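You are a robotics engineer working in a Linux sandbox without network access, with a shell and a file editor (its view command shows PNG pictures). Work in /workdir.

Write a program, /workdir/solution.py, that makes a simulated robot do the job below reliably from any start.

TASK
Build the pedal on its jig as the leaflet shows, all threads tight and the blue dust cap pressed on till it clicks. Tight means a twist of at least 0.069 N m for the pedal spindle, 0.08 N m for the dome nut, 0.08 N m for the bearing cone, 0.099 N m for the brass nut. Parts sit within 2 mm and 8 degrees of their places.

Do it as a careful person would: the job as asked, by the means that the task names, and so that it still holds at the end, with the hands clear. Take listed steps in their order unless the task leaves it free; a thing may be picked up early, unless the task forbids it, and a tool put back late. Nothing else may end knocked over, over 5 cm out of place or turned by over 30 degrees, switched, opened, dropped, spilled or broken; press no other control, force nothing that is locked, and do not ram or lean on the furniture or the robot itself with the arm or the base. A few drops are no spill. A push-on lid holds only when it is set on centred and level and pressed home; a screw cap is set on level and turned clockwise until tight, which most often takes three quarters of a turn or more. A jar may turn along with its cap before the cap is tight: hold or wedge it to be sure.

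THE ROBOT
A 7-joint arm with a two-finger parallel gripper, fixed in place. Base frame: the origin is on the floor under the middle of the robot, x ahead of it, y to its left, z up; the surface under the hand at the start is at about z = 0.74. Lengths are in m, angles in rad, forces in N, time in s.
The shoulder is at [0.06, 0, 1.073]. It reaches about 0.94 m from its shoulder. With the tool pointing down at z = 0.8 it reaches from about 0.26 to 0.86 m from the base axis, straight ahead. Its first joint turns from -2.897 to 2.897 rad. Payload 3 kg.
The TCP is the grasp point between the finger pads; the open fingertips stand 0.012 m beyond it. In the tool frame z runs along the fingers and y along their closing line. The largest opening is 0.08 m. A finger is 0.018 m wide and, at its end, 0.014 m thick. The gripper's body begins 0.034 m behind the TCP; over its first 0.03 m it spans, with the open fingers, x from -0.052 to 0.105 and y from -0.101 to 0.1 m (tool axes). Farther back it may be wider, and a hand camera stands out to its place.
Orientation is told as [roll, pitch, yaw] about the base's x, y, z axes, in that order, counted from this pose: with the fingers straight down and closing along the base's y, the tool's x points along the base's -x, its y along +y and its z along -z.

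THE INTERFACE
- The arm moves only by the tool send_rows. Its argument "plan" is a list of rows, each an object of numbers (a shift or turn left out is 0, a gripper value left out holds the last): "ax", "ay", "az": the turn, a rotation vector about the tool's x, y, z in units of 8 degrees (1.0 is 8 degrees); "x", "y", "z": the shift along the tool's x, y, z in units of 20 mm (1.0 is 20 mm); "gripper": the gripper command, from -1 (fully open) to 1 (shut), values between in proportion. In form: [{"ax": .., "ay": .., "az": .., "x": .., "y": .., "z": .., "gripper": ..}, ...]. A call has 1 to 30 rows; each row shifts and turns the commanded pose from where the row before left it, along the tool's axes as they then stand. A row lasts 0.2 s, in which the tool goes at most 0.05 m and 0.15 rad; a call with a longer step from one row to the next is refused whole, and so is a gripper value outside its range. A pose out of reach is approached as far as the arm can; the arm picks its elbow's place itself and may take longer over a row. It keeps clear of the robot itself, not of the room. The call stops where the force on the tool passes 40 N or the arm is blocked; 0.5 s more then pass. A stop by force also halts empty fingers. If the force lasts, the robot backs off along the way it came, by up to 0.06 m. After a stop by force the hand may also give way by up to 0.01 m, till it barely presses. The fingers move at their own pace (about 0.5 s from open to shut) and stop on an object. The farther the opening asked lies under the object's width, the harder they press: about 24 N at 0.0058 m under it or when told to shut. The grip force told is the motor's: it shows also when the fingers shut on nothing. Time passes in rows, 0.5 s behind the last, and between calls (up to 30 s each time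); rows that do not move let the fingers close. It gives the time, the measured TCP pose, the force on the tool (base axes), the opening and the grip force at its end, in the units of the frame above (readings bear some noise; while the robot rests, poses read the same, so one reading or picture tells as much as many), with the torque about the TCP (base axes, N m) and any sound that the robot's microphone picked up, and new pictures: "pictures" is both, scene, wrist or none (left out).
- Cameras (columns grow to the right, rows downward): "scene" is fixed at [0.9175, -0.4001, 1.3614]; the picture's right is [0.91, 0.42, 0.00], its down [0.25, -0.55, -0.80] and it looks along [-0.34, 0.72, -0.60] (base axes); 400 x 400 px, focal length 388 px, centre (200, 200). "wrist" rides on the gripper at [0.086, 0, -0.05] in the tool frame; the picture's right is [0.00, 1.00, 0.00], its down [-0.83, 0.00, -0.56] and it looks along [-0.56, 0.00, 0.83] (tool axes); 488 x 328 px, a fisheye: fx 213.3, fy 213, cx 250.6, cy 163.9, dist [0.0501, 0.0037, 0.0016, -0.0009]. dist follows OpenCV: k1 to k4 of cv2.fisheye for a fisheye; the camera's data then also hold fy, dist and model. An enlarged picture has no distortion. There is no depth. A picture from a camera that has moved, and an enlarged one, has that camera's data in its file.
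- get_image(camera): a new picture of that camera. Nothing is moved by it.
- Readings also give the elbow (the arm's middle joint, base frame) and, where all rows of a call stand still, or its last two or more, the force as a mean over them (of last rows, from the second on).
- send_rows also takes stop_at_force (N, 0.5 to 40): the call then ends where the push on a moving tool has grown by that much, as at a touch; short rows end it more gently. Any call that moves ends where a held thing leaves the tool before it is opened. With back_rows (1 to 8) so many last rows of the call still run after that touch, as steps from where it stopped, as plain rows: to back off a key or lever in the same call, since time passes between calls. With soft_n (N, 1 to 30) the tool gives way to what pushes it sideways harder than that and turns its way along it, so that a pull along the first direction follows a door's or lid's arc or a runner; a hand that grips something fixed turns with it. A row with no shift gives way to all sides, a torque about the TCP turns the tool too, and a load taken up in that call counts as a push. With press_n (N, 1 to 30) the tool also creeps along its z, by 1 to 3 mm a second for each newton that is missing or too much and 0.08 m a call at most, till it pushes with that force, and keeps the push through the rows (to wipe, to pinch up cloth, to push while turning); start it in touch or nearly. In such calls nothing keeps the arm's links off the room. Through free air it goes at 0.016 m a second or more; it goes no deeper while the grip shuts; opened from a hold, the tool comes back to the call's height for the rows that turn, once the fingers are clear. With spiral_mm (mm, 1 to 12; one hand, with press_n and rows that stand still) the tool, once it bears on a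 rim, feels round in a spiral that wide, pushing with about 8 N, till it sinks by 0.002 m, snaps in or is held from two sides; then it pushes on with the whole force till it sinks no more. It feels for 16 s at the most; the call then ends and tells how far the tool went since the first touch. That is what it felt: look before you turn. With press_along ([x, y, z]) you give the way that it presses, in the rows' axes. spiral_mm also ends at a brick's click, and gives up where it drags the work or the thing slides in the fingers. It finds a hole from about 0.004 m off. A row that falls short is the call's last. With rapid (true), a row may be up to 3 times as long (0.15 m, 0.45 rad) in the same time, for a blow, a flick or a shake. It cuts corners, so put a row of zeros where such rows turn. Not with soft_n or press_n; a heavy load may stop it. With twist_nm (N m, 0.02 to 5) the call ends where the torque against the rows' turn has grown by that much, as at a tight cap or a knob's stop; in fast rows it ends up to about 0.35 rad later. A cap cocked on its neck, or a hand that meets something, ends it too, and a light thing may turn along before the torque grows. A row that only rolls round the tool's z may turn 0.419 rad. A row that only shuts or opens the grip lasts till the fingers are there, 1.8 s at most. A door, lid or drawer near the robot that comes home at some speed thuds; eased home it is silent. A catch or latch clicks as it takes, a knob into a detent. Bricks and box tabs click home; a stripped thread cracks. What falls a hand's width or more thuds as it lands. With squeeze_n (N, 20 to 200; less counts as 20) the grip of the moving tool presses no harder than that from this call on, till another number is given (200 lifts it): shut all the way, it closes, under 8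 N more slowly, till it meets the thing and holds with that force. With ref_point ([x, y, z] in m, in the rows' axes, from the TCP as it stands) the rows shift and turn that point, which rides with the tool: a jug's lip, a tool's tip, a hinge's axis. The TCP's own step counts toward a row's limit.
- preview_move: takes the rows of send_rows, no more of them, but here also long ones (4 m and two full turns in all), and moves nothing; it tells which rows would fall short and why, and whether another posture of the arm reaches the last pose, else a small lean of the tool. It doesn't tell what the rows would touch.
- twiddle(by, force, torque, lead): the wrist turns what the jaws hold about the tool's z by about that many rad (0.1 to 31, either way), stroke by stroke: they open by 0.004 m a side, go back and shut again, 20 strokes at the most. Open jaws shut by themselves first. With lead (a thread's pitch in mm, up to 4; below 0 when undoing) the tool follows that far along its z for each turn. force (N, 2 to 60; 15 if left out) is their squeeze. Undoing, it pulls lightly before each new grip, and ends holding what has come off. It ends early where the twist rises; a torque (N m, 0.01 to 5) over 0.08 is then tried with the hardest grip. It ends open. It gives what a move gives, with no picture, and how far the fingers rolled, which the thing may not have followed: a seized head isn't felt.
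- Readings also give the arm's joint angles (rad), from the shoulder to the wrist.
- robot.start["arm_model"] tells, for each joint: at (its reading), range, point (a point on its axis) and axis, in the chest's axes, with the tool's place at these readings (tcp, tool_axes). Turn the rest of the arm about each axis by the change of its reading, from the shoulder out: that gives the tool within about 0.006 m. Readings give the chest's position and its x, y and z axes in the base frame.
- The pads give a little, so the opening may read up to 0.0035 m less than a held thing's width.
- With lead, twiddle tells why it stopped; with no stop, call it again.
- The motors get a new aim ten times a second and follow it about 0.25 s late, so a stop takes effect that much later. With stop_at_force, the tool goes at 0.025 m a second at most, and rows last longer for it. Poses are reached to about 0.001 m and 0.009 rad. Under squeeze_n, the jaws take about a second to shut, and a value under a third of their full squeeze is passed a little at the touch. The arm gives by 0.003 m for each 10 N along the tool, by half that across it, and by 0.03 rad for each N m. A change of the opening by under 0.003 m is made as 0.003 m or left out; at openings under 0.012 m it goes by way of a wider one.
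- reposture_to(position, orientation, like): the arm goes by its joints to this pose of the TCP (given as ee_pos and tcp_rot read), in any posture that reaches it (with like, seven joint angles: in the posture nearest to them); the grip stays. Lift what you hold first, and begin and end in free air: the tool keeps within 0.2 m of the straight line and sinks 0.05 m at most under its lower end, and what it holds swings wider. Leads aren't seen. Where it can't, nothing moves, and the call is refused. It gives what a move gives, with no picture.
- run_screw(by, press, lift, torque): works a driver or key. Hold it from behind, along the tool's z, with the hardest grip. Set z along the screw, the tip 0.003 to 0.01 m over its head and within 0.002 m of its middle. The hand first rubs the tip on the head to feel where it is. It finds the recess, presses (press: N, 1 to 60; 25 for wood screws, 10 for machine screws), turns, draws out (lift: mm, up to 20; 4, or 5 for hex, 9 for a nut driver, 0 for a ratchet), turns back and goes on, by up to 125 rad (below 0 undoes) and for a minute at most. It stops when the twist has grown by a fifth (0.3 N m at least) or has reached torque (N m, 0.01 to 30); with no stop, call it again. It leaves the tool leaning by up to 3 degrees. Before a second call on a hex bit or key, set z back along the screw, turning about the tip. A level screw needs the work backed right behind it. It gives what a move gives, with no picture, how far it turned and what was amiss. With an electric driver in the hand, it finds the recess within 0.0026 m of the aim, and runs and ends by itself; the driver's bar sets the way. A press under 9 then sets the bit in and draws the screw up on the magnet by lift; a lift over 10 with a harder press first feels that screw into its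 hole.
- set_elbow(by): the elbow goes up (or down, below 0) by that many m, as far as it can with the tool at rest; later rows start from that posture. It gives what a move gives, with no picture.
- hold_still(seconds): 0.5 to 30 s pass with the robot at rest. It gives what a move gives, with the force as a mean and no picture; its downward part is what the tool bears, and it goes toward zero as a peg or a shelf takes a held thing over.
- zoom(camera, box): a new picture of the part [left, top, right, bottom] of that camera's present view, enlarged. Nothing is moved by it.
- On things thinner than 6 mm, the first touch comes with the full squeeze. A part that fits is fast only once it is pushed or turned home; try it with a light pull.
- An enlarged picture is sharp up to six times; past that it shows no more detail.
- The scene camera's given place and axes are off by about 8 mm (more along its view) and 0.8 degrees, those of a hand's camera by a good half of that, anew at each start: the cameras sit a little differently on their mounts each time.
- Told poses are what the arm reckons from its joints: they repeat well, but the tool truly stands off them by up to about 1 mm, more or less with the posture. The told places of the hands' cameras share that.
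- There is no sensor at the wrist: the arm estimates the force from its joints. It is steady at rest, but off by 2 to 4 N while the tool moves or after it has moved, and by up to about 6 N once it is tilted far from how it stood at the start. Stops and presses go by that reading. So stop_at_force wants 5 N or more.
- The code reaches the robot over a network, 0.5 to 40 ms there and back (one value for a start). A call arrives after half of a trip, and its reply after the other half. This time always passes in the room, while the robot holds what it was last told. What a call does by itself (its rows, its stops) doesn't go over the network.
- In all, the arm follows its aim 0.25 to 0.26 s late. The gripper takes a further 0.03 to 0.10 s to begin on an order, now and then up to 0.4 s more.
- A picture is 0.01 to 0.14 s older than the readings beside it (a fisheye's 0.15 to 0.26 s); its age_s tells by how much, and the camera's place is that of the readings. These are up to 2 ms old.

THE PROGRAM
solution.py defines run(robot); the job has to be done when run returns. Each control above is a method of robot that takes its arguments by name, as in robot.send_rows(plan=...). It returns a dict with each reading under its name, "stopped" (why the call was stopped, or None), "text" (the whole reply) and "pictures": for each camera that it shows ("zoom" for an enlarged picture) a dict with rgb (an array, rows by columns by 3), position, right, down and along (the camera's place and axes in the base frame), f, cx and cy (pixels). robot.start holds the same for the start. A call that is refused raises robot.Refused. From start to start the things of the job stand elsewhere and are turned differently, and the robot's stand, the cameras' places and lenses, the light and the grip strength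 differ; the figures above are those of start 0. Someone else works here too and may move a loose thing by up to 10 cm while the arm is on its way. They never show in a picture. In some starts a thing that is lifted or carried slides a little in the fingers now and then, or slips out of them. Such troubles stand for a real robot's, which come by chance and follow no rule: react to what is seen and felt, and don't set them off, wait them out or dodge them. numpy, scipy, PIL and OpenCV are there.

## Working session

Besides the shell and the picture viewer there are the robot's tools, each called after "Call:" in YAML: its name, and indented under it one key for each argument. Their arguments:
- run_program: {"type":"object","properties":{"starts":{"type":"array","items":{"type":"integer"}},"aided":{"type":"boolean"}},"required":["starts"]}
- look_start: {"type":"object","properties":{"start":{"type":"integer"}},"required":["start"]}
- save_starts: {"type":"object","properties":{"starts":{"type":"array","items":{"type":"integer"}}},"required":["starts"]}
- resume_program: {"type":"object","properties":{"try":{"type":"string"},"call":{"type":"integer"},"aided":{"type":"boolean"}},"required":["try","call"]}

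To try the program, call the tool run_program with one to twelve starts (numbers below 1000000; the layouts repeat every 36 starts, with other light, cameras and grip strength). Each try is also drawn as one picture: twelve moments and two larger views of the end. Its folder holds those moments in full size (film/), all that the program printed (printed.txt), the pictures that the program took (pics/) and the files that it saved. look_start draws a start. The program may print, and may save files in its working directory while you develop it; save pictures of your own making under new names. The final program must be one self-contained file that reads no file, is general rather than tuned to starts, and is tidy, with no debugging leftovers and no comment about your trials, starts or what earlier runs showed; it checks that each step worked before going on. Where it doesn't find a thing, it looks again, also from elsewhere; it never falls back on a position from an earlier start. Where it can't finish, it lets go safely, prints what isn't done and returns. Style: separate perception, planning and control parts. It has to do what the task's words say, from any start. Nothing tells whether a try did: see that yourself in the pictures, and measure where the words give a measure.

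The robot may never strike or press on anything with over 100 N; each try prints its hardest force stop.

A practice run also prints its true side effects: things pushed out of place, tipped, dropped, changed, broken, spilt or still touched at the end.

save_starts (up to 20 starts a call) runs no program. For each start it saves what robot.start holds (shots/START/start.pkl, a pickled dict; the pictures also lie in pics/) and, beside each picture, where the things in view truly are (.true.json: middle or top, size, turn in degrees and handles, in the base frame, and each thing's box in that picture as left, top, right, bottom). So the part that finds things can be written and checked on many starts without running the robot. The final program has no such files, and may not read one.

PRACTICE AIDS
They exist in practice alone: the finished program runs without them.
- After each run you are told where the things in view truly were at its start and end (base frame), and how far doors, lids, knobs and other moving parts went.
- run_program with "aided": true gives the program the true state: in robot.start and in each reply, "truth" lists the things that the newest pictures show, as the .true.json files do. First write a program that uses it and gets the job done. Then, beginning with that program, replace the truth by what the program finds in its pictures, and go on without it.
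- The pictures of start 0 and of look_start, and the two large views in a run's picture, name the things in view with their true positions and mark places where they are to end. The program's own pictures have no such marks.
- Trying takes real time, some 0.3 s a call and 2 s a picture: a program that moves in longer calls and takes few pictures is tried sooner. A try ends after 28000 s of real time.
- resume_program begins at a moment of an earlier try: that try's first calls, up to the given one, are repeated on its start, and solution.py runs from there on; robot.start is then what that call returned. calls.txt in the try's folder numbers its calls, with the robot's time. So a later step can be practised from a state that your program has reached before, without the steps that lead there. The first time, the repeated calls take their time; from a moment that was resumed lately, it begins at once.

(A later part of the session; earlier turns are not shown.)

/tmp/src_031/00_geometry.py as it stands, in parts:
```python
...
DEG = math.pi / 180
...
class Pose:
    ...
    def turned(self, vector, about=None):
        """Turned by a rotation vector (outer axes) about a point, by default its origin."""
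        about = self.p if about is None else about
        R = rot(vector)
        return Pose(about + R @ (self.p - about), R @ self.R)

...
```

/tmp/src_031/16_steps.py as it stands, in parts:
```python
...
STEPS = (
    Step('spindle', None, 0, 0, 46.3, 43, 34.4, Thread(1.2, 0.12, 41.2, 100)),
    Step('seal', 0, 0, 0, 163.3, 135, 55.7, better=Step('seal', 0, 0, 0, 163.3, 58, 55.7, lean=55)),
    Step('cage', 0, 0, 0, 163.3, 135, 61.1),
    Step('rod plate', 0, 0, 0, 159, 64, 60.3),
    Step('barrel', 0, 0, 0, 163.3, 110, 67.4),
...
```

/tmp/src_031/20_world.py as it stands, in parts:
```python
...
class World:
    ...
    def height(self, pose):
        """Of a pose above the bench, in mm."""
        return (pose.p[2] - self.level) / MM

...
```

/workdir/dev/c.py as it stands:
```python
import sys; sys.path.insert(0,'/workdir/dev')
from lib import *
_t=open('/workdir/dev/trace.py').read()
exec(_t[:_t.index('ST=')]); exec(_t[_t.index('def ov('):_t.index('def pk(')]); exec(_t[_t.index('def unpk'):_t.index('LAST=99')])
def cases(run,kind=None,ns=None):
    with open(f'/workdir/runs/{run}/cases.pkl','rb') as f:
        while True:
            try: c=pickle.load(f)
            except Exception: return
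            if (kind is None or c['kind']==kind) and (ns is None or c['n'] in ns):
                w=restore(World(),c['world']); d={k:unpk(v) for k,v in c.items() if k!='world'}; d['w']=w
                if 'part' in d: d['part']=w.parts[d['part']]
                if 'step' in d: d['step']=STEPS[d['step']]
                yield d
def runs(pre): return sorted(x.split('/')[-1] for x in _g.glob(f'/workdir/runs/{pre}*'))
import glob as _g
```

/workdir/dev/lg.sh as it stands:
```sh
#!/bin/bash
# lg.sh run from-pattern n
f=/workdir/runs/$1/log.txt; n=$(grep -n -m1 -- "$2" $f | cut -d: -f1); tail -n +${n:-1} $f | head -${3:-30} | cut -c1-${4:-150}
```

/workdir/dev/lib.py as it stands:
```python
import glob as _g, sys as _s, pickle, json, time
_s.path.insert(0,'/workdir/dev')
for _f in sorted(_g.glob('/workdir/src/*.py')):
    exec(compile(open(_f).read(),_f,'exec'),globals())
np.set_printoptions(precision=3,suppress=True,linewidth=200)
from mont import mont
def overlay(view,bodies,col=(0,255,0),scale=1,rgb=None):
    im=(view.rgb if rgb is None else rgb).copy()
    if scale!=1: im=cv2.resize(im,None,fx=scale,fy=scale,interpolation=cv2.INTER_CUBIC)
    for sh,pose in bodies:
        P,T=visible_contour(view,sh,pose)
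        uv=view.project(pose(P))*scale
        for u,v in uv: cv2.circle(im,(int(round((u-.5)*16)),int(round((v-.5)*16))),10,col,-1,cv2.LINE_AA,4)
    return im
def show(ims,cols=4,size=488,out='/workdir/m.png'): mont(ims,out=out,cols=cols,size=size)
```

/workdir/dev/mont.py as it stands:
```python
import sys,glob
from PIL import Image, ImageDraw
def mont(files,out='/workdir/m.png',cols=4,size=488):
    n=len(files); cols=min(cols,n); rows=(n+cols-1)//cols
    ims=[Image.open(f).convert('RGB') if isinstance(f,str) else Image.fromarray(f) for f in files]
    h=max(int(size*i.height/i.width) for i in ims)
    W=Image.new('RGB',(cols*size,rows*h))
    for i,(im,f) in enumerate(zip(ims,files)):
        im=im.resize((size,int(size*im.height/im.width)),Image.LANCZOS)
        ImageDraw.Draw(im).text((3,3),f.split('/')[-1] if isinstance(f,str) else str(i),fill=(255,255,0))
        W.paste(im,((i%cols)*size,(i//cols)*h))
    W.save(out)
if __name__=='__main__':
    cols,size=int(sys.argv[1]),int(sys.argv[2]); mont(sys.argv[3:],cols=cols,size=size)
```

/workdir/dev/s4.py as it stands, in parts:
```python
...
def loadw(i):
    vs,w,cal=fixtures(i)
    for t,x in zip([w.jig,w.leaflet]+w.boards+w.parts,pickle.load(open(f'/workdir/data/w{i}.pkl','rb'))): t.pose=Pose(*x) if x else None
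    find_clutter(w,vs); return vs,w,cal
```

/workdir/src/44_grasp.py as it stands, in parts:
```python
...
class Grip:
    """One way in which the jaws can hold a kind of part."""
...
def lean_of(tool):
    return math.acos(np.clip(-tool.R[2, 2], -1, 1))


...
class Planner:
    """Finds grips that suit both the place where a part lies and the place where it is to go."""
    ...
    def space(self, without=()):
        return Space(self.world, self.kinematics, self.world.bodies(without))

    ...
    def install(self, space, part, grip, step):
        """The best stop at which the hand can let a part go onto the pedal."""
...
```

```bash
cd /workdir; n=$(grep -n '978 604 == STEP 7' runs/032_start77/log.txt | cut -d: -f1); tail -n +$n runs/032_start77/log.txt | sed -n '1,/STEP 9/p' | grep -v '  \* send_rows\| hold #' | cut -c1-125 | sed 's/\[.*\] \[.*\]$//' | head -150
```

```text
 978 604 == STEP 7 reflector real 1407 cpu 93
 983 607  look #90 reflector s0.78 flat (136.0 -10.1 10.1 y-6.1 t0.1) moved 0.9 0.3s
 983 607  plan fitting reflector c2.7 w16 pad[0 4] pick f173 l0 o26 > f179 l0 z128 o26 0.5s
 987 610  conf #91 s0.69 alone 0.74/86 FREE (136.2 -9.6 9.8 y173.4 t0.2) d [ 0.4  0.2 -0.3]
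 991 614  align 4 [-0.2 -0.3 -0.1] 0.3deg
 996 618  took o15.3/15.6 F18 off [-0.2  0.  -0.1]
 999 622  seat #93 s0.78 (43.3 -1.8 137.0 y-9.1 t0.0) was (45.2 1.1 137.0 y-0.1 t0.0)
1002 626  seat #95 s0.51 (42.0 -1.4 137.0 y1.4 t0.0) was (43.3 -1.8 137.0 y-9.1 t0.0)
1006 630  align 4 [-0.2  0.1  0.1] 0.7deg
1007 631  lower short 2.1 
1008 634  seat #97 s0.56 (48.0 -2.0 137.0 y-9.0 t0.0) was (42.0 -1.4 137.0 y1.4 t0.0)
1012 639  seat #99 s0.53 (42.3 -1.7 137.0 y0.2 t0.0) was (42.0 -1.4 137.0 y1.4 t0.0)
1018 645  align 6 [-0.  -0.1 -0. ] 0.4deg
1019 646  lower short 1.4 
1020 649  seat #101 s0.45 (46.1 -0.9 137.0 y-5.9 t0.0) was (42.3 -1.7 137.0 y0.2 t0.0)
1024 654  seat #103 s0.67 (41.7 -1.7 137.0 y-1.7 t0.0) was (42.3 -1.7 137.0 y0.2 t0.0)
1028 658  align 4 [-0.   0.1 -0.2] 0.6deg
1029 659  lower short 2.1 
1030 662  seat #105 s0.57 (47.6 -2.4 137.0 y-7.4 t0.0) was (41.7 -1.7 137.0 y-1.7 t0.0)
1035 667  seat #107 s0.57 (41.9 -1.9 137.0 y-1.1 t0.0) was (41.7 -1.7 137.0 y-1.7 t0.0)
1039 671  align 4 [-0.2  0.1  0.2] 0.2deg
1040 672  lower short 2.3 
1041 675  seat #109 s0.53 (48.4 -2.6 137.0 y-7.5 t0.0) was (41.9 -1.9 137.0 y-1.1 t0.0)
1046 680  seat #111 s0.60 (41.8 -1.9 137.0 y-0.3 t0.0) was (41.9 -1.9 137.0 y-1.1 t0.0)
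1050 684  align 4 [-0.3  0.1  0.2] 0.4deg
1052 685  lower short 1.9 
1053 688  seat #113 s0.67 (49.5 -2.2 137.0 y-8.2 t0.0) was (41.8 -1.9 137.0 y-0.3 t0.0)
1057 693  seat #115 s0.66 (41.7 -1.8 137.0 y-0.8 t0.0) was (41.8 -1.9 137.0 y-0.3 t0.0)
1062 697  align 4 [ 0.2 -0.1 -0.1] 0.5deg
1063 698  lower short 2.6 
1064 701  seat #117 s0.58 (48.2 -2.0 137.0 y-8.3 t0.0) was (41.7 -1.8 137.0 y-0.8 t0.0)
1069 706  seat #119 s0.70 (41.4 -1.8 137.0 y-1.1 t0.0) was (41.7 -1.8 137.0 y-0.8 t0.0)
1073 710  align 4 [ 0.2 -0.2 -0.6] 0.3deg
1075 711  lower short 2.3 
1076 714  seat #121 s0.59 (49.1 -2.4 137.0 y-8.8 t0.0) was (41.4 -1.8 137.0 y-1.1 t0.0)
1081 719  seat #123 s0.75 (41.5 -1.8 137.0 y-1.2 t0.0) was (41.4 -1.8 137.0 y-1.1 t0.0)
1085 723  align 4 [-0.1  0.1 -0.4] 0.7deg
1087 724  lower short 2.3 
1088 727  seat #125 s0.51 (44.3 -1.2 137.0 y-6.9 t0.0) was (41.5 -1.8 137.0 y-1.2 t0.0)
1089 728 TROUBLE the reflector does not go onto its place o15.3 F18.5
1097 735  align 4 [ 0.2  0.1 -0.2] 0.7deg
1100 736  lower short 3.1 
1110 748  align 8 [-0.1  0.  -0. ] 0.3deg
1113 749  release (136.0 -9.7 10.1 y173.5 t0.2)
1115 751 == STEP 7 reflector real 1677 cpu 104
1118 754  look #128 reflector s0.75 flat (132.7 -9.8 10.2 y-2.6 t0.6) moved 3.4 0.3s
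1118 754  plan fitting reflector c2.7 w16 pad[0 4] pick f177 l-1 o26 > f178 l0 z128 o26 0.6s
1133 760  conf #129 s0.68 alone 0.75/118 FREE (136.4 -9.5 10.2 y171.9 t4.0) d [ 1.4 -1.2 -0.1]
1134 762  align 2 [-0.1 -0.2  0. ] 0.4deg
1140 766  took o15.3/15.6 F18 off [-0.2  0.  -0.1]
1144 770  seat #131 s0.78 (42.6 -2.7 137.0 y-9.5 t0.0) was (41.5 -1.8 137.0 y-1.2 t0.0)
1147 772  align 2 [ 0.2 -0.  -0.2] 0.4deg
1149 776  seat #133 s0.55 (41.6 -1.7 137.0 y-1.0 t0.0) was (42.6 -2.7 137.0 y-9.5 t0.0)
1152 781  seat #135 s0.82 (42.7 -2.6 137.0 y-9.5 t0.0) was (42.6 -2.7 137.0 y-9.5 t0.0)
1157 785  align 4 [0.2 0.1 0.2] 0.6deg
1159 789  seat #137 s0.52 (41.8 -1.8 137.0 y-0.3 t0.0) was (42.7 -2.6 137.0 y-9.5 t0.0)
1162 794  seat #139 s0.79 (42.6 -2.7 137.0 y-9.4 t0.0) was (42.7 -2.6 137.0 y-9.5 t0.0)
1166 798  align 4 [ 0.3  0.  -0. ] 0.8deg
1169 802  seat #141 s0.52 (41.7 -2.0 137.0 y0.7 t0.0) was (42.6 -2.7 137.0 y-9.4 t0.0)
1172 807  seat #143 s0.78 (42.7 -2.7 137.0 y-9.4 t0.0) was (42.6 -2.7 137.0 y-9.4 t0.0)
1175 809  align 2 [ 0.  -0.   0.4] 0.3deg
1177 813  seat #145 s0.50 (42.1 -1.9 137.0 y1.0 t0.0) was (42.7 -2.7 137.0 y-9.4 t0.0)
1180 818  seat #147 s0.80 (42.6 -2.4 137.0 y-9.4 t0.0) was (42.7 -2.7 137.0 y-9.4 t0.0)
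1185 822  align 4 [0.  0.  0.4] 0.2deg
1187 826  seat #149 s0.55 (41.4 -1.5 137.0 y-0.4 t0.0) was (42.6 -2.4 137.0 y-9.4 t0.0)
1190 831  seat #151 s0.77 (42.7 -2.6 137.0 y-9.1 t0.0) was (42.6 -2.4 137.0 y-9.4 t0.0)
1193 833  align 2 [-0.1  0.2  1. ] 0.5deg
1195 837  seat #153 s0.51 (40.9 -1.2 137.0 y-0.1 t0.0) was (42.7 -2.6 137.0 y-9.1 t0.0)
1199 842  seat #155 s0.54 (45.0 -2.3 137.0 y-5.6 t0.0) was (42.7 -2.6 137.0 y-9.1 t0.0)
1204 848  align 6 [-0.   0.1  0.5] 0.7deg
1207 852  seat #157 s0.60 (43.5 -2.0 137.0 y-7.0 t0.0) was (45.0 -2.3 137.0 y-5.6 t0.0)
1209 853  release (45.1 -1.9 128.8 y174.1 t0.8)
1218 861  seat #0 s0.67 (43.1 -1.5 137.0 y-5.8 t0.0) was (45.0 -2.3 137.0 y-5.6 t0.0)
1218 861  line #158 reflector s0.54 (45.0 0.0 80.9 y0.2 t0.1) exp 77.0 0.4s
1225 864  seat #0 s0.70 (43.2 -1.8 137.0 y-6.0 t0.0) was (43.1 -1.5 137.0 y-5.8 t0.0)
1225 864  line #159 reflector s0.66 (45.1 -0.0 77.0 y-2.9 t0.1) exp 77.0 0.6s
1225 864 == STEP 8 reflector real 1858 cpu 117
1229 867  look #160 reflector s0.72 flat (192.8 -15.4 10.2 y-4.0 t0.1) moved 2.2 0.3s
1229 867  plan fitting reflector c1.3 w4 pad[0 4] pick f85 l0 o14 > f90 l0 z128 o14 0.5s
1235 870  conf #161 s0.75 alone 0.71/90 flat (192.9 -15.5 9.8 y-4.8 t0.3) d [ 0.  -0.3 -0.3]
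1242 872  align 2 [0.3 0.4 0.3] 0.3deg
1247 876  took o3.4/3.7 F20 off [-0.7  0.   0. ]
1256 881  seat #163 s0.76 (-44.0 1.3 137.0 y178.8 t0.0) was (-43.8 0.0 137.0 y-180.0 t0.0)
1260 885  align 4 [-0.3 -0.1  0.7] 0.7deg
1263 889  seat #165 s0.82 (-44.3 1.3 137.0 y178.9 t0.0) was (-44.0 1.3 137.0 y178.8 t0.0)
1266 894  seat #167 s0.78 (-44.2 1.3 137.0 y178.7 t0.0) was (-44.0 1.3 137.0 y178.8 t0.0)
1271 900  align 6 [0.1 0.2 0.9] 0.9deg
1273 901  lower short 2.0 
1274 904  seat #169 s0.67 (-45.0 0.9 137.0 y178.8 t0.0) was (-44.2 1.3 137.0 y178.7 t0.0)
1277 909  seat #171 s0.77 (-43.7 1.0 137.0 y179.2 t0.0) was (-44.2 1.3 137.0 y178.7 t0.0)
1283 915  align 6 [-0.2 -0.   0.3] 0.7deg
1284 916  lower short 3.3 
1285 919  seat #173 s0.52 (-47.2 0.2 137.0 y178.7 t0.0) was (-43.7 1.0 137.0 y179.2 t0.0)
1288 924  seat #175 s0.71 (-43.3 0.9 137.0 y179.2 t0.0) was (-43.7 1.0 137.0 y179.2 t0.0)
1292 928  align 4 [-0.   0.1  0.2] 0.9deg
1294 932  seat #177 s0.68 (-43.1 1.1 137.0 y179.0 t0.0) was (-43.3 0.9 137.0 y179.2 t0.0)
1297 937  seat #179 s0.69 (-43.1 0.8 137.0 y179.0 t0.0) was (-43.3 0.9 137.0 y179.2 t0.0)
1300 939  align 2 [0.2 0.2 0.5] 0.3deg
1301 940  lower short 2.6 
1302 943  seat #181 s0.62 (-45.9 -0.2 137.0 y177.8 t0.0) was (-43.1 0.8 137.0 y179.0 t0.0)
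1305 948  seat #183 s0.68 (-42.6 0.5 137.0 y179.6 t0.0) was (-43.1 0.8 137.0 y179.0 t0.0)
1307 952  seat #185 s0.66 (-42.7 0.5 137.0 y179.5 t0.0) was (-42.6 0.5 137.0 y179.6 t0.0)
1309 954  align 2 [-0.1  0.2  0.4] 0.2deg
1311 955  lower short 2.6 
1312 958  seat #187 s0.67 (-43.8 0.6 137.0 y177.4 t0.0) was (-42.7 0.5 137.0 y179.5 t0.0)
1314 959  lower short 4.2 
1316 964  seat #189 s0.70 (-42.6 0.8 137.0 y179.6 t0.0) was (-42.7 0.5 137.0 y179.5 t0.0)
1322 970  align 6 [0.1 0.2 0.3] 1.0deg
1323 971  lower short 2.6 
1324 974  seat #191 s0.59 (-45.9 -0.4 137.0 y179.1 t0.0) was (-42.6 0.8 137.0 y179.6 t0.0)
1328 979  seat #193 s0.71 (-42.4 0.6 137.0 y179.7 t0.0) was (-42.6 0.8 137.0 y179.6 t0.0)
1333 985  align 6 [0.2 0.2 0.3] 0.5deg
1335 989  seat #195 s0.75 (-42.2 0.6 137.0 y179.9 t0.0) was (-42.4 0.6 137.0 y179.7 t0.0)
1337 990 TROUBLE the reflector does not go onto its place o3.4 F19.8
1349 1001  align 4 [ 0.  -0.1  0.8] 0.5deg
1351 1002  lower short 1.9 
1351 1002  release (193.1 -15.6 11.7 y175.5 t0.1)
1354 1004 == STEP 8 reflector real 2101 cpu 127
1356 1007  look #198 reflector s0.86 flat (193.4 -15.4 10.1 y-4.1 t0.1) moved 0.3 0.3s
1356 1007  plan fitting reflector c1.3 w4 pad[0 4] pick f85 l0 o14 > f89 l0 z128 o14 0.5s
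1365 1013  conf #199 s0.79 alone 0.81/92 flat (193.3 -15.7 10.6 y-4.8 t0.2) d [-0.3 -0.1  0.5]
1375 1018  align 5 [-0.3  0.3 -0.1] 0.4deg
1380 1022  took o3.4/3.7 F20 off [-0.3  0.   0.6]
1389 1027  seat #201 s0.70 (-42.4 0.4 137.0 y180.0 t0.0) was (-42.4 0.6 137.0 y179.7 t0.0)
1395 1033  align 6 [ 0.1 -0.2 -0.1] 0.4deg
1397 1037  seat #203 s0.77 (-42.5 0.6 137.0 y-179.8 t0.0) was (-42.4 0.4 137.0 y180.0 t0.0)
1399 1038  release (-42.5 -2.3 128.3 y-179.8 t1.9)
1412 1046  seat #0 s0.75 (-42.5 0.3 137.0 y179.2 t0.0) was (-42.4 0.4 137.0 y180.0 t0.0)
1412 1046  line #204 reflector s0.65 (-44.5 0.6 77.0 y178.2 t2.4) exp 77.0 0.3s
1412 1046 == STEP 9 cup plate real 2169 cpu 132
```

```bash
cd /workdir; R=runs/032_start77; python3 dev/mont.py 4 400 $R/o093* $R/o095* $R/o097* $R/o133* $R/o163* $R/o173* $R/o193* $R/o203*
```

```text
(no output)
```

View /workdir/m.png

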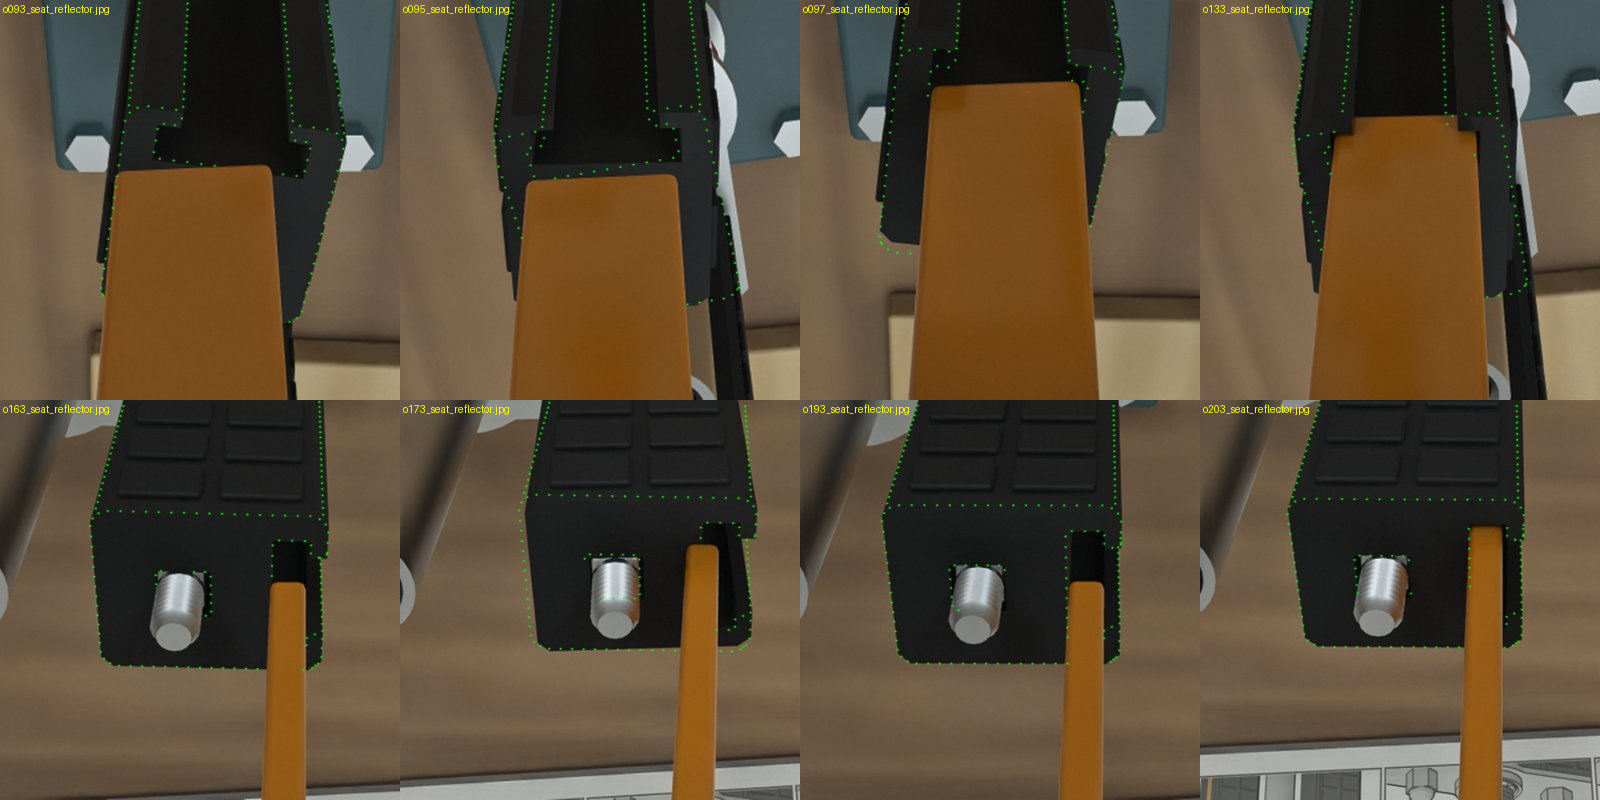

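```bash
cd /workdir; grep -A200 '1247 876  took' runs/032_start77/log.txt | grep ' hold #\|took\|release' | head -24 | cut -c1-110; R=runs/032_start77; python3 dev/mont.py 4 400 $R/o162* $R/o164* $R/o165* $R/o169* $R/o177* $R/o181* $R/o194* $R/o202*; cat src/32_fit.py | sed -n 1,150p
```

```text
1247 876  took o3.4/3.7 F20 off [-0.7  0.   0. ]
1256 881  hold #162 s0.85 d [ 0.1   0.09 -0.34] [ 0.1  0.1 -0.5] o3.4
1263 889  hold #164 s0.75 d [ 0.84 -0.1   0.24] [-0.6  4.3  0.5] o3.4
1266 894  hold #166 s0.83 d [-0.01 -0.17  0.18] [-0.2  0.6  0.5] o3.4
1274 904  hold #168 s0.89 d [ 1.84  0.06 -2.77] [ 0.2 -6.2 -0.2] o3.4
1277 909  hold #170 s0.88 d [ 0.17 -0.04  0.11] [-0.2 -0.3  0.2] o3.4
1285 919  hold #172 s0.81 d [0.03 0.1  0.02] [-0.2 -0.1 -0.1] o3.4
1288 924  hold #174 s0.90 d [-0.1   0.04  0.03] [ 0.4  0.1 -0.2] o3.4
1294 932  hold #176 s0.82 d [0.77 0.02 0.42] [-0.   3.7 -0.1] o3.4
1297 937  hold #178 s0.77 d [-0.01 -0.03  0.26] [0.1 0.7 0.1] o3.4
1302 943  hold #180 s0.80 d [-0.42 -0.08  0.26] [-1.  -0.   0.8] o3.4
1305 948  hold #182 s0.90 d [-0.44  0.14 -0.21] [ 1.2 -4.9 -1. ] o3.4
1307 952  hold #184 s0.81 d [ 0.12 -0.16 -0.07] [-0.6 -0.1  0.6] o3.4
1312 958  hold #186 s0.84 d [ 0.05 -0.07 -0.02] [-0.7 -0.   0.4] o3.4
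1316 964  hold #188 s0.85 d [ 0.03 -0.06 -0.08] [ 0.6  0.2 -0.2] o3.4
1324 974  hold #190 s0.76 d [ 0.02  0.21 -0.08] [ 0.4  0.  -0.6] o3.4
1328 979  hold #192 s0.88 d [ 0.04 -0.09 -0.06] [-0.2 -0.1  0.4] o3.4
1335 989  hold #194 s0.83 d [0.33 0.07 0.28] [ 0.3  3.9 -0.4] o3.4
1342 993  hold #196 s0.96 d [-1.39  0.06 -0.1 ] [ 0.5 -3.  -0.2] o3.4
1345 997  hold #197 s0.90 d [-0.09  0.06  0.07] [ 0.1  0.3 -0. ] o3.4
1351 1002  release (193.1 -15.6 11.7 y175.5 t0.1)
1380 1022  took o3.4/3.7 F20 off [-0.3  0.   0.6]
1389 1027  hold #200 s0.89 d [ 0.47  0.01 -0.03] [-0.2  0.3 -0.2] o3.4
1397 1037  hold #202 s0.85 d [ 0.75 -0.05  0.2 ] [-0.4  1.9  0.1] o3.4
def robust(residuals, reach):
    return 1 / (1 + (residuals / (0.35 * reach)) ** 2) ** 2


def measure_edges(view, shape, pose, reach, others=(), raw=False):
    """Compares the shape's edges with the picture's.

    Gives for each edge point its place, the direction in which a shift would show, how far
    along that the picture's edge lies (metres) and how much that edge can be trusted.
    """
    if raw:
        points, tangents = shape.edges[:, :3], shape.edges[:, 3:]
        keep = view.inside(view.project(pose(points)))
        points, tangents = points[keep], tangents[keep]
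    else:
        points, tangents = visible_contour(view, shape, pose, others)
    if len(points) < 4:
        return None
    points = pose(points)
    pixels, normals = image_normals(view, points, tangents @ pose.R.T)
    gradient = np.stack([((view.project(points + 1e-5 * e) - pixels) * normals).sum(1) for e in (X, Y, Z)], 1)
    scale = np.linalg.norm(gradient, axis=1) / 1e-5
    offset, strength = find_edges(view, pixels, normals, max(1.5, reach * np.median(scale)))
    return points, unit(gradient), offset / scale, edge_weight(strength), 1 / np.median(scale)


def fit_pose(shape, pose, views, spread, others=(), reaches=(3, 2, 1.3, 0.8, 0.5, 0.35), prior=None,
             axes=None, pivot=None, slack=0.15 * MM):
    """Moves a pose until the shape's edges lie on those of the pictures.

    `spread` holds the prior's deviations (three in mm, three in degrees) along `axes`, and
    `pivot` is the point of the shape that they refer to. Each view may be off by `slack`.
    """
    prior = prior or pose
    axes = np.eye(3) if axes is None else axes
    pivot = shape.centre if pivot is None else pivot
    frame = np.kron(np.eye(2), axes)
    stiffness = frame @ np.diag(1 / (np.array(spread) * np.repeat([MM, DEG], 3)) ** 2) @ frame.T
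    for reach in np.array(reaches) * MM:
        centre = pose(pivot)
        found = [m for m in (measure_edges(view, shape, pose, reach, others) for view in views) if m]
        drift = np.r_[centre - prior(pivot), rotvec(pose.R @ prior.R.T)]
        jacobians = [np.hstack([m[1], np.cross(m[0] - centre, m[1])]) for m in found]
        step, shifts = np.zeros(6), np.zeros((len(found), 3))
        for rounds in range(6):
            H, g, blocks = stiffness.copy(), -stiffness @ drift, []
            for (_, _, offset, trust, pixel), J, shift in zip(found, jacobians, shifts):
                width = max(reach, 1.5 * pixel) * (2 if rounds == 0 else 1)
                noise = max(0.5 * pixel, 0.06 * MM, 0.12 * reach)
                w = trust * robust(offset - J @ step - J[:, :3] @ shift, width) * min(1, 60 / len(J)) / noise ** 2
                Hv, gv = J.T @ (J * w[:, None]), J.T @ (w * offset)
                inverse = np.linalg.inv(Hv[:3, :3] + np.eye(3) / slack ** 2)
                H += Hv - Hv[:, :3] @ inverse @ Hv[:3]
                g += gv - Hv[:, :3] @ inverse @ gv[:3]
                blocks.append((inverse, Hv, gv))
            step = np.linalg.solve(H, g)
            shifts = np.array([inverse @ (gv[:3] - Hv[:3] @ step) for inverse, Hv, gv in blocks]).reshape(-1, 3)
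        pose = pose.turned(step[3:], centre).shifted(step[:3])
    return pose


def edge_hits(view, shape, pose, others):
    """For each visible edge point, how well the picture confirms it (0 to 1) and the direction across it."""
    found = measure_edges(view, shape, pose, 0.8 * MM, others)
    if found is None:
        return np.zeros(0), np.zeros((0, 3))
    _, ways, offset, trust, pixel = found
    return np.minimum(1, 2.5 * trust) * np.exp(-0.5 * (offset / max(0.3 * MM, 0.7 * pixel)) ** 2), ways


def edge_support(shape, pose, views, others=()):
    """The share of the shape's visible edges that the pictures confirm, and how many were tried.

    Edges of each direction have a say, so that one long straight edge proves little.
    """
    good, total = np.zeros((2, len(views), 4))
    for i, view in enumerate(views):
        hits, ways = edge_hits(view, shape, pose, others)
        across = ways @ view.pose.R[:, :2] @ [1, 1j]
        bins = np.round((np.angle(across) - np.angle(np.sum(across ** 2)) / 2) * 4 / math.pi).astype(int) % 4
        good[i], total[i] = np.bincount(bins, hits, 4), np.bincount(bins, minlength=4)
    return np.sum(good / np.sqrt(np.maximum(total, 1))) / max(np.sqrt(total).sum(), 1), total.sum()


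class Calibration:
    """How the wrist camera truly sits on the hand, and the offsets of the joints' readings."""

    PRIOR = np.r_[4 * MM, 4 * MM, 6 * MM, [0.6 * DEG] * 3, [0.001] * 5]

    def __init__(self, kinematics):
        self.kinematics = kinematics
        self.values = np.zeros(11)

    @property
    def camera(self):
        return Pose(self.values[:3], rot(self.values[3:6]))

    def arm(self, joints):
        """The transform from the told frame to the true one in this posture."""
        points, axes = self.kinematics.axes(joints)
        turns = axes[1:6] * self.values[6:, None]
        return Pose(np.cross(points[1:6], turns).sum(0), rot(turns.sum(0)))

    def apply(self, view):
        view.pose = self.arm(view.joints) @ view.told @ self.camera @ view.swivel
        back = (CAMERA_MOUNT @ self.camera @ view.swivel).inv()
        view.tool = view.pose @ back
        view.hand = [(PALM, back)] + [(FINGERS[s], back @ Pose(s * view.opening / 2 * Y)) for s in FINGERS]

    def solve(self, jig, jig_views, finger_views):
        """Fits the calibration and the jig's pose to views of the jig and of the fingers."""
        rows = []
        for view in jig_views:
            matcher = Matcher(JIG, [view], jig(JIG.shape.centre), 0.02, 2 * MM)
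            shift = matcher.best(jig, 1.5 * MM * lattice(13, 13, 0))[1].p - jig.p
            found = measure_edges(view, JIG.shape, jig, MM)
            if found:
                points, ways, _, trust, pixel = found
                rows.append(self._rows(view, (points, ways, ways @ shift, np.ones_like(trust), pixel), jig, 20 * MM))
        level = jig.p[2]
        jig = self._adjust(jig, rows, 20 * MM, level)
        for i, reach in enumerate(np.array([3, 2, 1.3, 0.8, 1.5, 1, 0.7, 0.5, 0.35, 0.3]) * MM):
            rows = []
            for view in jig_views + finger_views * (i > 3):
                self.apply(view)
                of_jig = any(view is v for v in jig_views)
                targets = [(JIG.shape, jig)] if of_jig else [(s, view.pose @ p) for s, p in view.hand[1:]]
                for shape, pose in targets:
                    found = measure_edges(view, shape, pose, reach, raw=not of_jig)
                    if found:
                        rows.append(self._rows(view, found, jig if of_jig else None, reach))
            jig = self._adjust(jig, rows, reach, level)
        for view in jig_views + finger_views:
            self.apply(view)
        return jig

    def _adjust(self, jig, rows, reach, level):
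        stiffness = np.diag(1 / np.r_[self.PRIOR, 20 * MM, 20 * MM, MM, 0.1] ** 2)
        step, shifts = np.zeros(15), np.zeros((len(rows), 3))
        for rounds in range(6):
            H, g, blocks = stiffness.copy(), -stiffness @ np.r_[self.values, 0, 0, jig.p[2] - level, 0], []
            for (J, S, offset, weight, slack), shift in zip(rows, shifts):
                w = weight * robust(offset - J @ step - S @ shift, reach * (2 if rounds == 0 else 1))
                cross = S.T @ (J * w[:, None])
                inverse = np.linalg.inv(S.T @ (S * w[:, None]) + np.eye(3) / slack ** 2)
                own = S.T @ (w * offset)
                H += J.T @ (J * w[:, None]) - cross.T @ inverse @ cross
                g += J.T @ (w * offset) - cross.T @ inverse @ own
                blocks.append((inverse, cross, own))
            step = np.linalg.solve(H, g)
```

View /workdir/m.png

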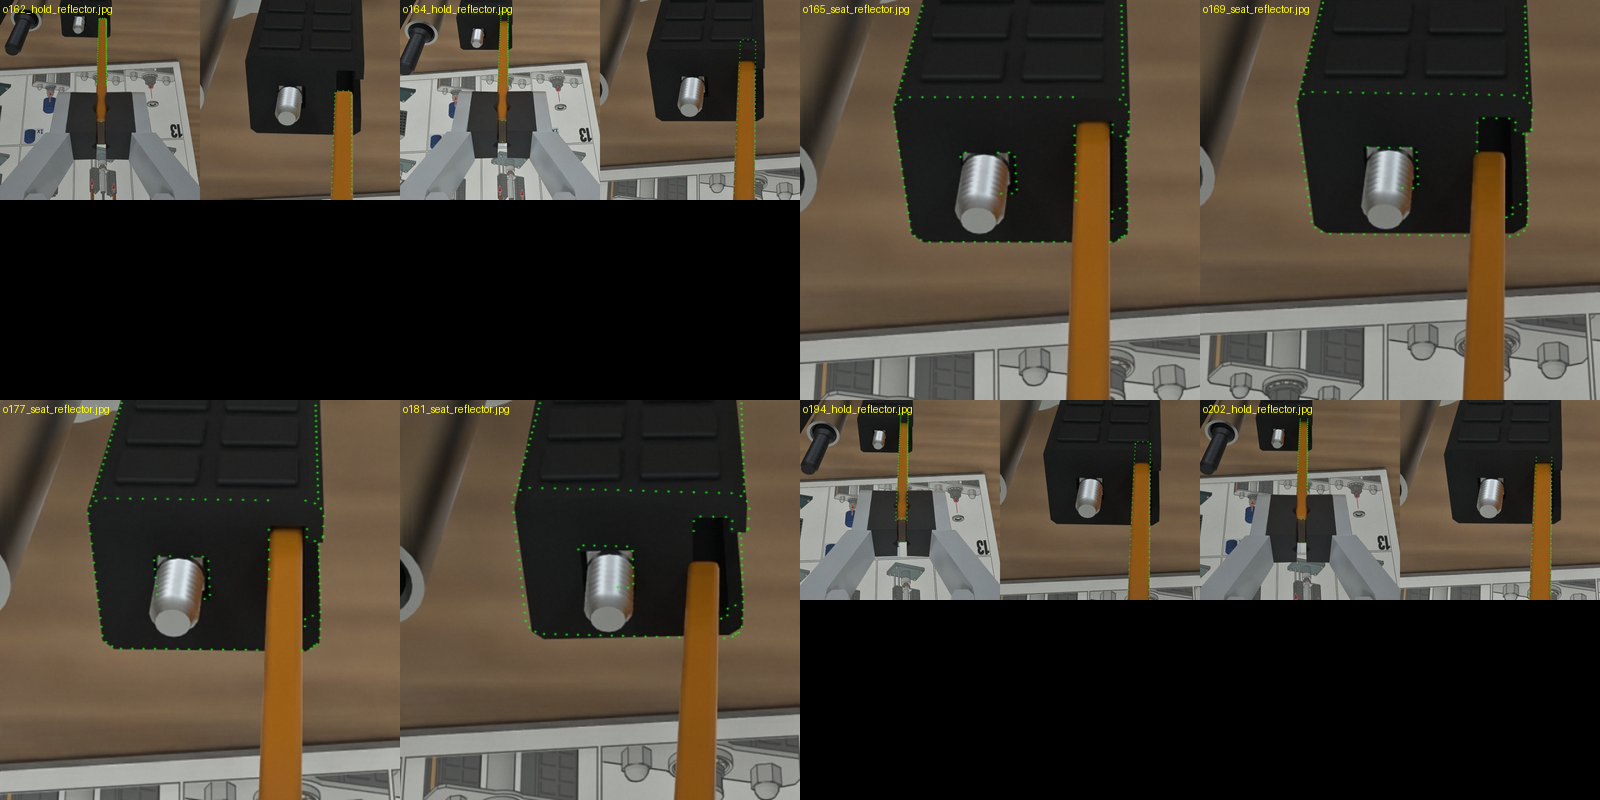

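```bash
cd /workdir; dev/lg.sh 032_start84 'STEP 1 ' 32 130 | grep -v 'align'; echo ---44; dev/lg.sh 032_start44 'STEP 1 ' 44 130 | grep -v 'align\|seat #'; echo ---86; grep -B9 -A12 'slipped' runs/032_start86/log.txt | cut -c1-140
```

```text
 353 196 == STEP 1 seal real 529 cpu 50
 357 199  look #20 seal s0.83 flat (-226.1 -137.3 24.3 y4.7 t0.0) moved 0.5 0.3s
 357 199  plan fitting seal c9.6 w28 pad[-5  8] pick f-120 l-55 o38 > f-180 l-55 z57 o34 2.9s
 365 202  conf #21 s0.91 alone 0.81/184 flat (-226.1 -137.4 23.9 y-30.0 t0.0) d [-0.  -0.  -0.3]
 375 211  took o27.3/28.2 F17 off [-0.   0.   0.3]
 381 215  hold #22 s0.89 d [ 1.07  0.03 -0.62] [0.1 5.9 0.1] o27.3
 381 215  seat #23 s0.00 (0.0 0.0 163.3 y0.0 t0.0) was (0.0 0.0 163.3 y0.0 t0.0)
 381 215 TROUBLE the seal does not go onto its place o27.3 F16.6
 387 218  hold #24 s0.91 d [-0.22  0.02  0.05] [0.2 0.1 0.2] o27.3
 393 223  release (-226.6 -137.1 24.9 y-104.8 t0.2)
 396 225 == STEP 1 seal real 590 cpu 54
 402 228  look #25 seal s0.83 FREE (-226.3 -137.2 23.7 y-104.8 t0.1) moved 0.8 0.3s
 405 231  look #26 seal s0.95 flat (-226.3 -137.3 23.9 y-104.9 t0.1) moved 0.6 0.6s
 405 231  plan fitting seal c9.6 w28 pad[-5  8] pick f165 l-55 o38 > f-180 l-55 z57 o34 2.7s
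 417 235  conf #27 s0.95 alone 0.84/185 flat (-226.4 -137.3 23.9 y-105.0 t0.1) d [-0.  0.  0.]
 426 243  took o27.3/28.2 F17 off [-0.1  0.   0.1]
 432 247  hold #28 s0.88 d [-0.06  0.04  0.11] [-0.   6.3 -0.1] o27.3
 432 247  seat #29 s0.00 (0.0 0.0 163.3 y0.0 t0.0) was (0.0 0.0 163.3 y0.0 t0.0)
 434 251  hold #30 s0.88 d [ 0.07  0.03 -0.08] [0.  0.4 0. ] o27.3
 434 251  seat #31 s0.78 (-0.1 0.1 163.3 y0.0 t0.0) was (0.0 0.0 163.3 y0.0 t0.0)
 449 262  release (0.7 -0.3 58.4 y-89.7 t0.3)
 461 270  line #32 seal s0.88 (0.0 0.0 55.7 y-0.0 t0.1) exp 55.7 0.3s
 461 270 == STEP 2 cage real 674 cpu 60
 467 273  look #33 cage s0.83 flat (-165.6 -132.6 22.5 y5.4 t0.2) moved 1.3 0.3s
 467 273  plan fitting cage c2.5 w22 pad[0 4] pick f119 l0 o32 > f29 l0 z128 o32 0.5s
 475 279  conf #34 s0.84 alone 0.73/147 flat (-165.6 -132.6 22.8 y-149.8 t0.3) d [-0.  -0.   0.3]
---44
 518 275 == STEP 1 seal real 727 cpu 67
 522 278  look #29 seal s0.93 flat (-276.7 -157.3 23.8 y-4.2 t0.1) moved 0.2 0.3s
 522 278  plan fitting seal c9.6 w28 pad[-5  8] pick f179 l-55 o38 > f-180 l-55 z57 o34 3.3s
 531 281  conf #30 s0.94 alone 0.85/179 flat (-276.6 -157.3 23.9 y-90.0 t0.0) d [ 0.  -0.   0.1]
 538 287  took o27.5/28.2 F13 off [-0.7  0.   0.2]
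 543 291  hold #31 s0.89 d [ 0.97  0.02 -0.63] [-0.1  7.3 -0.2] o27.5
 543 291 TROUBLE the seal does not go onto its place o27.5 F12.7
 549 294  hold #33 s0.91 d [-0.17  0.01  0.06] [0.1 0.3 0.2] o27.5
 557 300  release (-277.5 -157.0 24.7 y-89.9 t0.3)
 559 302 == STEP 1 seal real 784 cpu 72
 565 305  look #34 seal s0.91 flat (-277.3 -157.3 23.8 y-4.1 t0.1) moved 0.3 0.3s
 565 305  plan fitting seal c9.6 w28 pad[-5  8] pick f-165 l-55 o38 > f-180 l-55 z57 o34 3.3s
 575 308  conf #35 s0.92 alone 0.83/183 flat (-277.3 -157.3 23.8 y-75.0 t0.1) d [-0.  0.  0.]
 583 316  took o27.5/28.2 F13 off [ 0.3  0.  -0.9]
 589 320  hold #36 s0.90 d [ 0.11 -0.01  0.05] [-0.6  7.7 -0.7] o27.5
 589 320 TROUBLE the seal does not go onto its place o27.5 F12.6
 595 323  hold #38 s0.90 d [-0.06  0.02 -0.  ] [-0.1  0.2 -0.1] o27.5
 602 328  release (-277.6 -158.0 24.3 y-90.0 t0.1)
 604 330 == STEP 1 seal real 844 cpu 77
 610 333  look #39 seal s0.91 flat (-277.9 -157.7 23.9 y-9.7 t0.0) moved 0.4 0.3s
 610 333  plan fitting seal c9.6 w28 pad[-5  8] pick f165 l-55 o38 > f-180 l-55 z57 o34 3.1s
 619 336  conf #40 s0.89 alone 0.78/183 flat (-277.9 -157.9 24.0 y-104.9 t0.1) d [-0.1 -0.1  0.2]
 628 344  took o27.5/28.2 F11 off [-0.5  0.   0.3]
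 633 348  hold #41 s0.83 d [1.48 0.   0.78] [-0.3 -6.9 -0.5] o27.5
 635 352  hold #43 s0.90 d [ 0.37 -0.02 -0.08] [ 0.2 -0.4  0.4] o27.5
 648 361  release (-0.2 -0.3 56.4 y-90.3 t0.4)
 661 369  line #45 seal s0.92 (0.1 -0.2 55.7 y-0.0 t0.0) exp 55.7 0.2s
 661 369 == STEP 2 cage real 918 cpu 82
 664 372  look #46 cage s0.81 flat (-217.0 -161.8 21.9 y-4.1 t0.3) moved 0.7 0.3s
 664 372  plan fitting cage c2.5 w22 pad[0 4] pick f149 l0 o32 > f29 l0 z128 o32 0.5s
 672 378  conf #47 s0.82 alone 0.78/147 flat (-216.7 -162.5 22.8 y-119.2 t0.3) d [-0.3 -0.7  0.8]
 681 387  took o20.9/21.6 F23 off [0.1 0.  0.1]
---86
 106  78  align 4 [ 0.1 -0.3  0.5] 0.2deg
 109  79  release (-60.6 -116.6 0.2 y-77.7 t0.2)
 114  84  look #6 block s0.78 flat (-60.3 -116.8 -0.0 y-78.8 t0.1) moved 0.3 0.6s
 119  87  look #7 dome nut s0.81 flat (31.0 108.9 0.1 y25.3 t0.1) moved 0.8 0.2s
 119  87  plan transfer dome nut c0.3 w11 pad[0 8] pick f115 l0 o21 > f122 l0 z0 o21 0.3s
 128  93  conf #8 s0.85 alone 0.79/179 flat (31.1 108.5 0.5 y-154.9 t0.2) d [-0.1 -0.4  0.4]
 130  95  align 2 [0.2 0.3 1.9] 0.4deg
 135  99  took o10.7/11.0 F24 off [ 0.3  0.  -0.5]
 137 100   * send_rows z103.4 F [-1.8, 1.1, -0.1] o0.0 stopped in row 7: the held thing left the tool; the commanded pose is now the measure
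 137 100 TROUBLE the dome nut slipped out of the jaws o0.0 F18.8
 138 101 awkward ['dome nut']
 151 104  look #9 dome nut s0.81 flat (260.0 122.6 0.1 y119.7 t0.2) moved 0.8 0.3s
 151 104  plan transfer dome nut NONE 0.1s
 151 104  plan transfer dome nut c9.6 w13 pad[-5  9] pick f-120 l-35 o21 > f160 l-35 z0 o23 0.3s
 151 104 == STEP 0 spindle real 311 cpu 52
 156 107  look #10 spindle s0.86 flat (-203.0 69.4 12.0 y-34.3 t0.2) moved 0.4 0.5s
 156 107  plan fitting spindle c1.1 w11 pad[0 4] pick f149 l0 o21 > f-124 l0 z41 o21 0.3s
 163 110  conf #11 s0.86 alone 0.84/314 flat (-203.1 69.4 11.9 y-120.0 t0.1) d [ 0.1  0.  -0.1]
 165 112  align 2 [0.5 0.  0.3] 0.1deg
 172 116  took o10.7/10.8 F24 off [ 0.   0.  -0.3]
 177 120  hold #12 s0.75 d [ 0.17  0.05 -0.17] [-0.1 -0.1 -0. ] o10.7
 177 120  seat #13 s0.86 (-0.4 -0.1 46.3 y-0.1 t0.0) was (-0.0 0.0 46.3 y0.0 t0.0)
```

```bash
cd /workdir; dev/lg.sh 032_start45 'awkward' 26 140 | grep -v align; echo; dev/lg.sh 032_start52 'survey' 12 260; cd dev; cat > q8.py <<'E'
from c import *
from s4 import loadw
_,_,cal=loadw(8)
c=next(cases('032_start44','hold',[31])); w=c['w']; pl=Planner(w,cal.kinematics); part=c['part']; h=c['hold']; ct=c['contact']; step=STEPS[1].better
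import dataclasses
print(lean_of(h)/DEG,lean_of(c['out'])/DEG, h(ct)*1e3)
for d in range(-14,15,2):
    hh=h.turned(d*DEG*Y,h(ct)); g=Grip(hh,ct,0.0282); st=pl.install(pl.space(),part,g,dataclasses.replace(step,lean=lean_of(hh)/DEG))
    print(round(lean_of(hh)/DEG),st and (round(st.cost,1),round(w.height(st.tool@hh),1),round(st.opening*1e3)),end='; ')
E
python3 q8.py; cd ..; python3 dev/mont.py 4 400 runs/032_start84/o022* runs/032_start44/o031* runs/032_start45/o00[2345]* runs/032_start52/o00[23]*
```

```text
  41  54 awkward ['block', 'dome nut']
  58  57  look #2 block s0.82 FREE (99.5 -162.8 12.1 y-3.9 t90.0) moved 0.7 0.6s
  62  60  look #3 block s0.70 FREE (102.2 -162.2 9.0 y-174.3 t90.0) moved 0.6 1.3s
  62  60  plan transfer block c9.0 w25 pad[5 9] pick f86 l30 o31 > f-32 l-55 z1 o35 3.6s
  77  66  conf #4 s0.47 alone 0.43/303 FREE (102.4 -162.3 8.8 y-7.5 t90.1) d [ 0.1 -0.3 -0.2]
  86  73 TROUBLE the jaws missed the block o31.8 F0.1
  87  74 awkward ['block', 'dome nut']
  94  77  look #5 block s0.71 FREE (99.4 -161.8 12.5 y-3.8 t90.1) moved 0.4 0.7s
 102  82  look #6 block s0.52 flat (99.1 -163.1 12.8 y-3.7 t90.2) moved 1.1 1.1s
 102  82  plan transfer block c15.8 w29 pad[0 4] pick f86 l0 o39 > f147 l0 z12 o39 4.4s
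 114  85  conf #7 s0.68 alone 0.73/228 flat (99.2 -162.2 12.8 y-3.9 t89.8) d [0.5 0.6 0.2]
 122  91  took o28.3/28.7 F23 off [ 0.1  0.  -0.5]
 127  94  hold #8 s0.82 d [-0.43 -0.   -0.26] [-0.4 -0.3  0.2] o28.7
 133  99  release (-110.9 137.0 12.8 y57.1 t89.9)
 139 104  look #9 block s0.15 FREE (-62.4 105.0 -0.0 y26.6 t0.0) moved 33.8 0.6s
 143 107  look #10 block s0.17 FREE (-68.8 108.9 0.1 y-49.5 t0.0) moved 30.2 1.0s
 148 110  look #11 block s0.17 FREE (-67.8 110.7 -0.2 y43.8 t0.1) moved 28.0 1.5s
 148 110 TROUBLE the block is not where it was o80.1 F0.2
 151 111 awkward ['dome nut']
 157 114  look #12 dome nut s0.84 flat (-39.0 56.9 0.1 y110.2 t0.1) moved 0.6 0.3s
 157 114  plan transfer dome nut c1.1 w11 pad[4 8] pick f80 l-5 o21 > f145 l-5 z0 o21 0.4s
 166 120  conf #13 s0.89 alone 0.81/176 flat (-39.1 56.8 0.3 y170.3 t0.1) d [-0.1  0.1  0.3]

  41  54 survey #1 7.3s rod plate (-48.5 -114.6 0.3 y173.2 t0.2); cap (-33.5 -175.0 -0.4 y45.1 t1.2); block (306.6 -56.8 0.2 y-40.1 t0.4); block (206.5 -172.8 -0.9 y-85.8 t0.4); dome nut (98.5 -160.1 5.3 y153.2 t97.2); dome nut (4.5 54.8 -1.3 y76.9 t2.1)
  41  54 awkward ['dome nut', 'dome nut']
  58  57  look #2 dome nut s0.00 flat (97.4 -160.1 5.6 y149.8 t90.0) moved 1.6 0.4s
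  63  60  look #3 dome nut s0.00 flat (99.8 -163.4 5.6 y149.8 t90.0) moved 3.7 0.7s
  69  63  look #4 dome nut s0.00 flat (97.1 -160.2 5.6 y149.8 t90.0) moved 1.8 0.9s
  69  63 TROUBLE the dome nut is not where it was o79.9 F0.1
  71  64 awkward ['dome nut']
  77  67  look #5 dome nut s0.82 flat (6.0 53.7 0.0 y74.8 t0.2) moved 2.5 0.3s
  77  67  plan transfer dome nut c2.4 w11 pad[0 8] pick f104 l-5 o19 > f137 l-5 z0 o21 0.4s
  83  70  conf #6 s0.79 alone 0.76/181 flat (6.3 53.6 0.1 y-165.1 t0.1) d [ 0.2 -0.3  0. ]
  87  74  align 4 [ 0.1 -0.2 -0.5] 0.1deg
  92  78  took o10.4/11.0 F33 off [-0.4  0.   0.2]
54.818532540254715 47.48855132228891 [-5.247  0.     8.725]
69 (np.float64(1.1), np.float64(55.7), 38); 67 (np.float64(0.9), np.float64(55.7), 38); 65 (np.float64(0.9), np.float64(55.7), 38); 63 (np.float64(0.8), np.float64(55.7), 38); 61 (np.float64(1.2), np.float64(56.5), 38); 59 (np.float64(1.8), np.float64(57.2), 38); 57 (np.float64(1.9), np.float64(55.7), 34); 55 (np.float64(2.1), np.float64(58.0), 38); 53 (np.float64(2.1), np.float64(56.5), 34); 51 (np.float64(2.5), np.float64(57.2), 34); 49 (np.float64(3.6), np.float64(57.2), 36); 47 (np.float64(4.0), np.float64(58.0), 36); 45 None; 43 None; 41 None; 
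```

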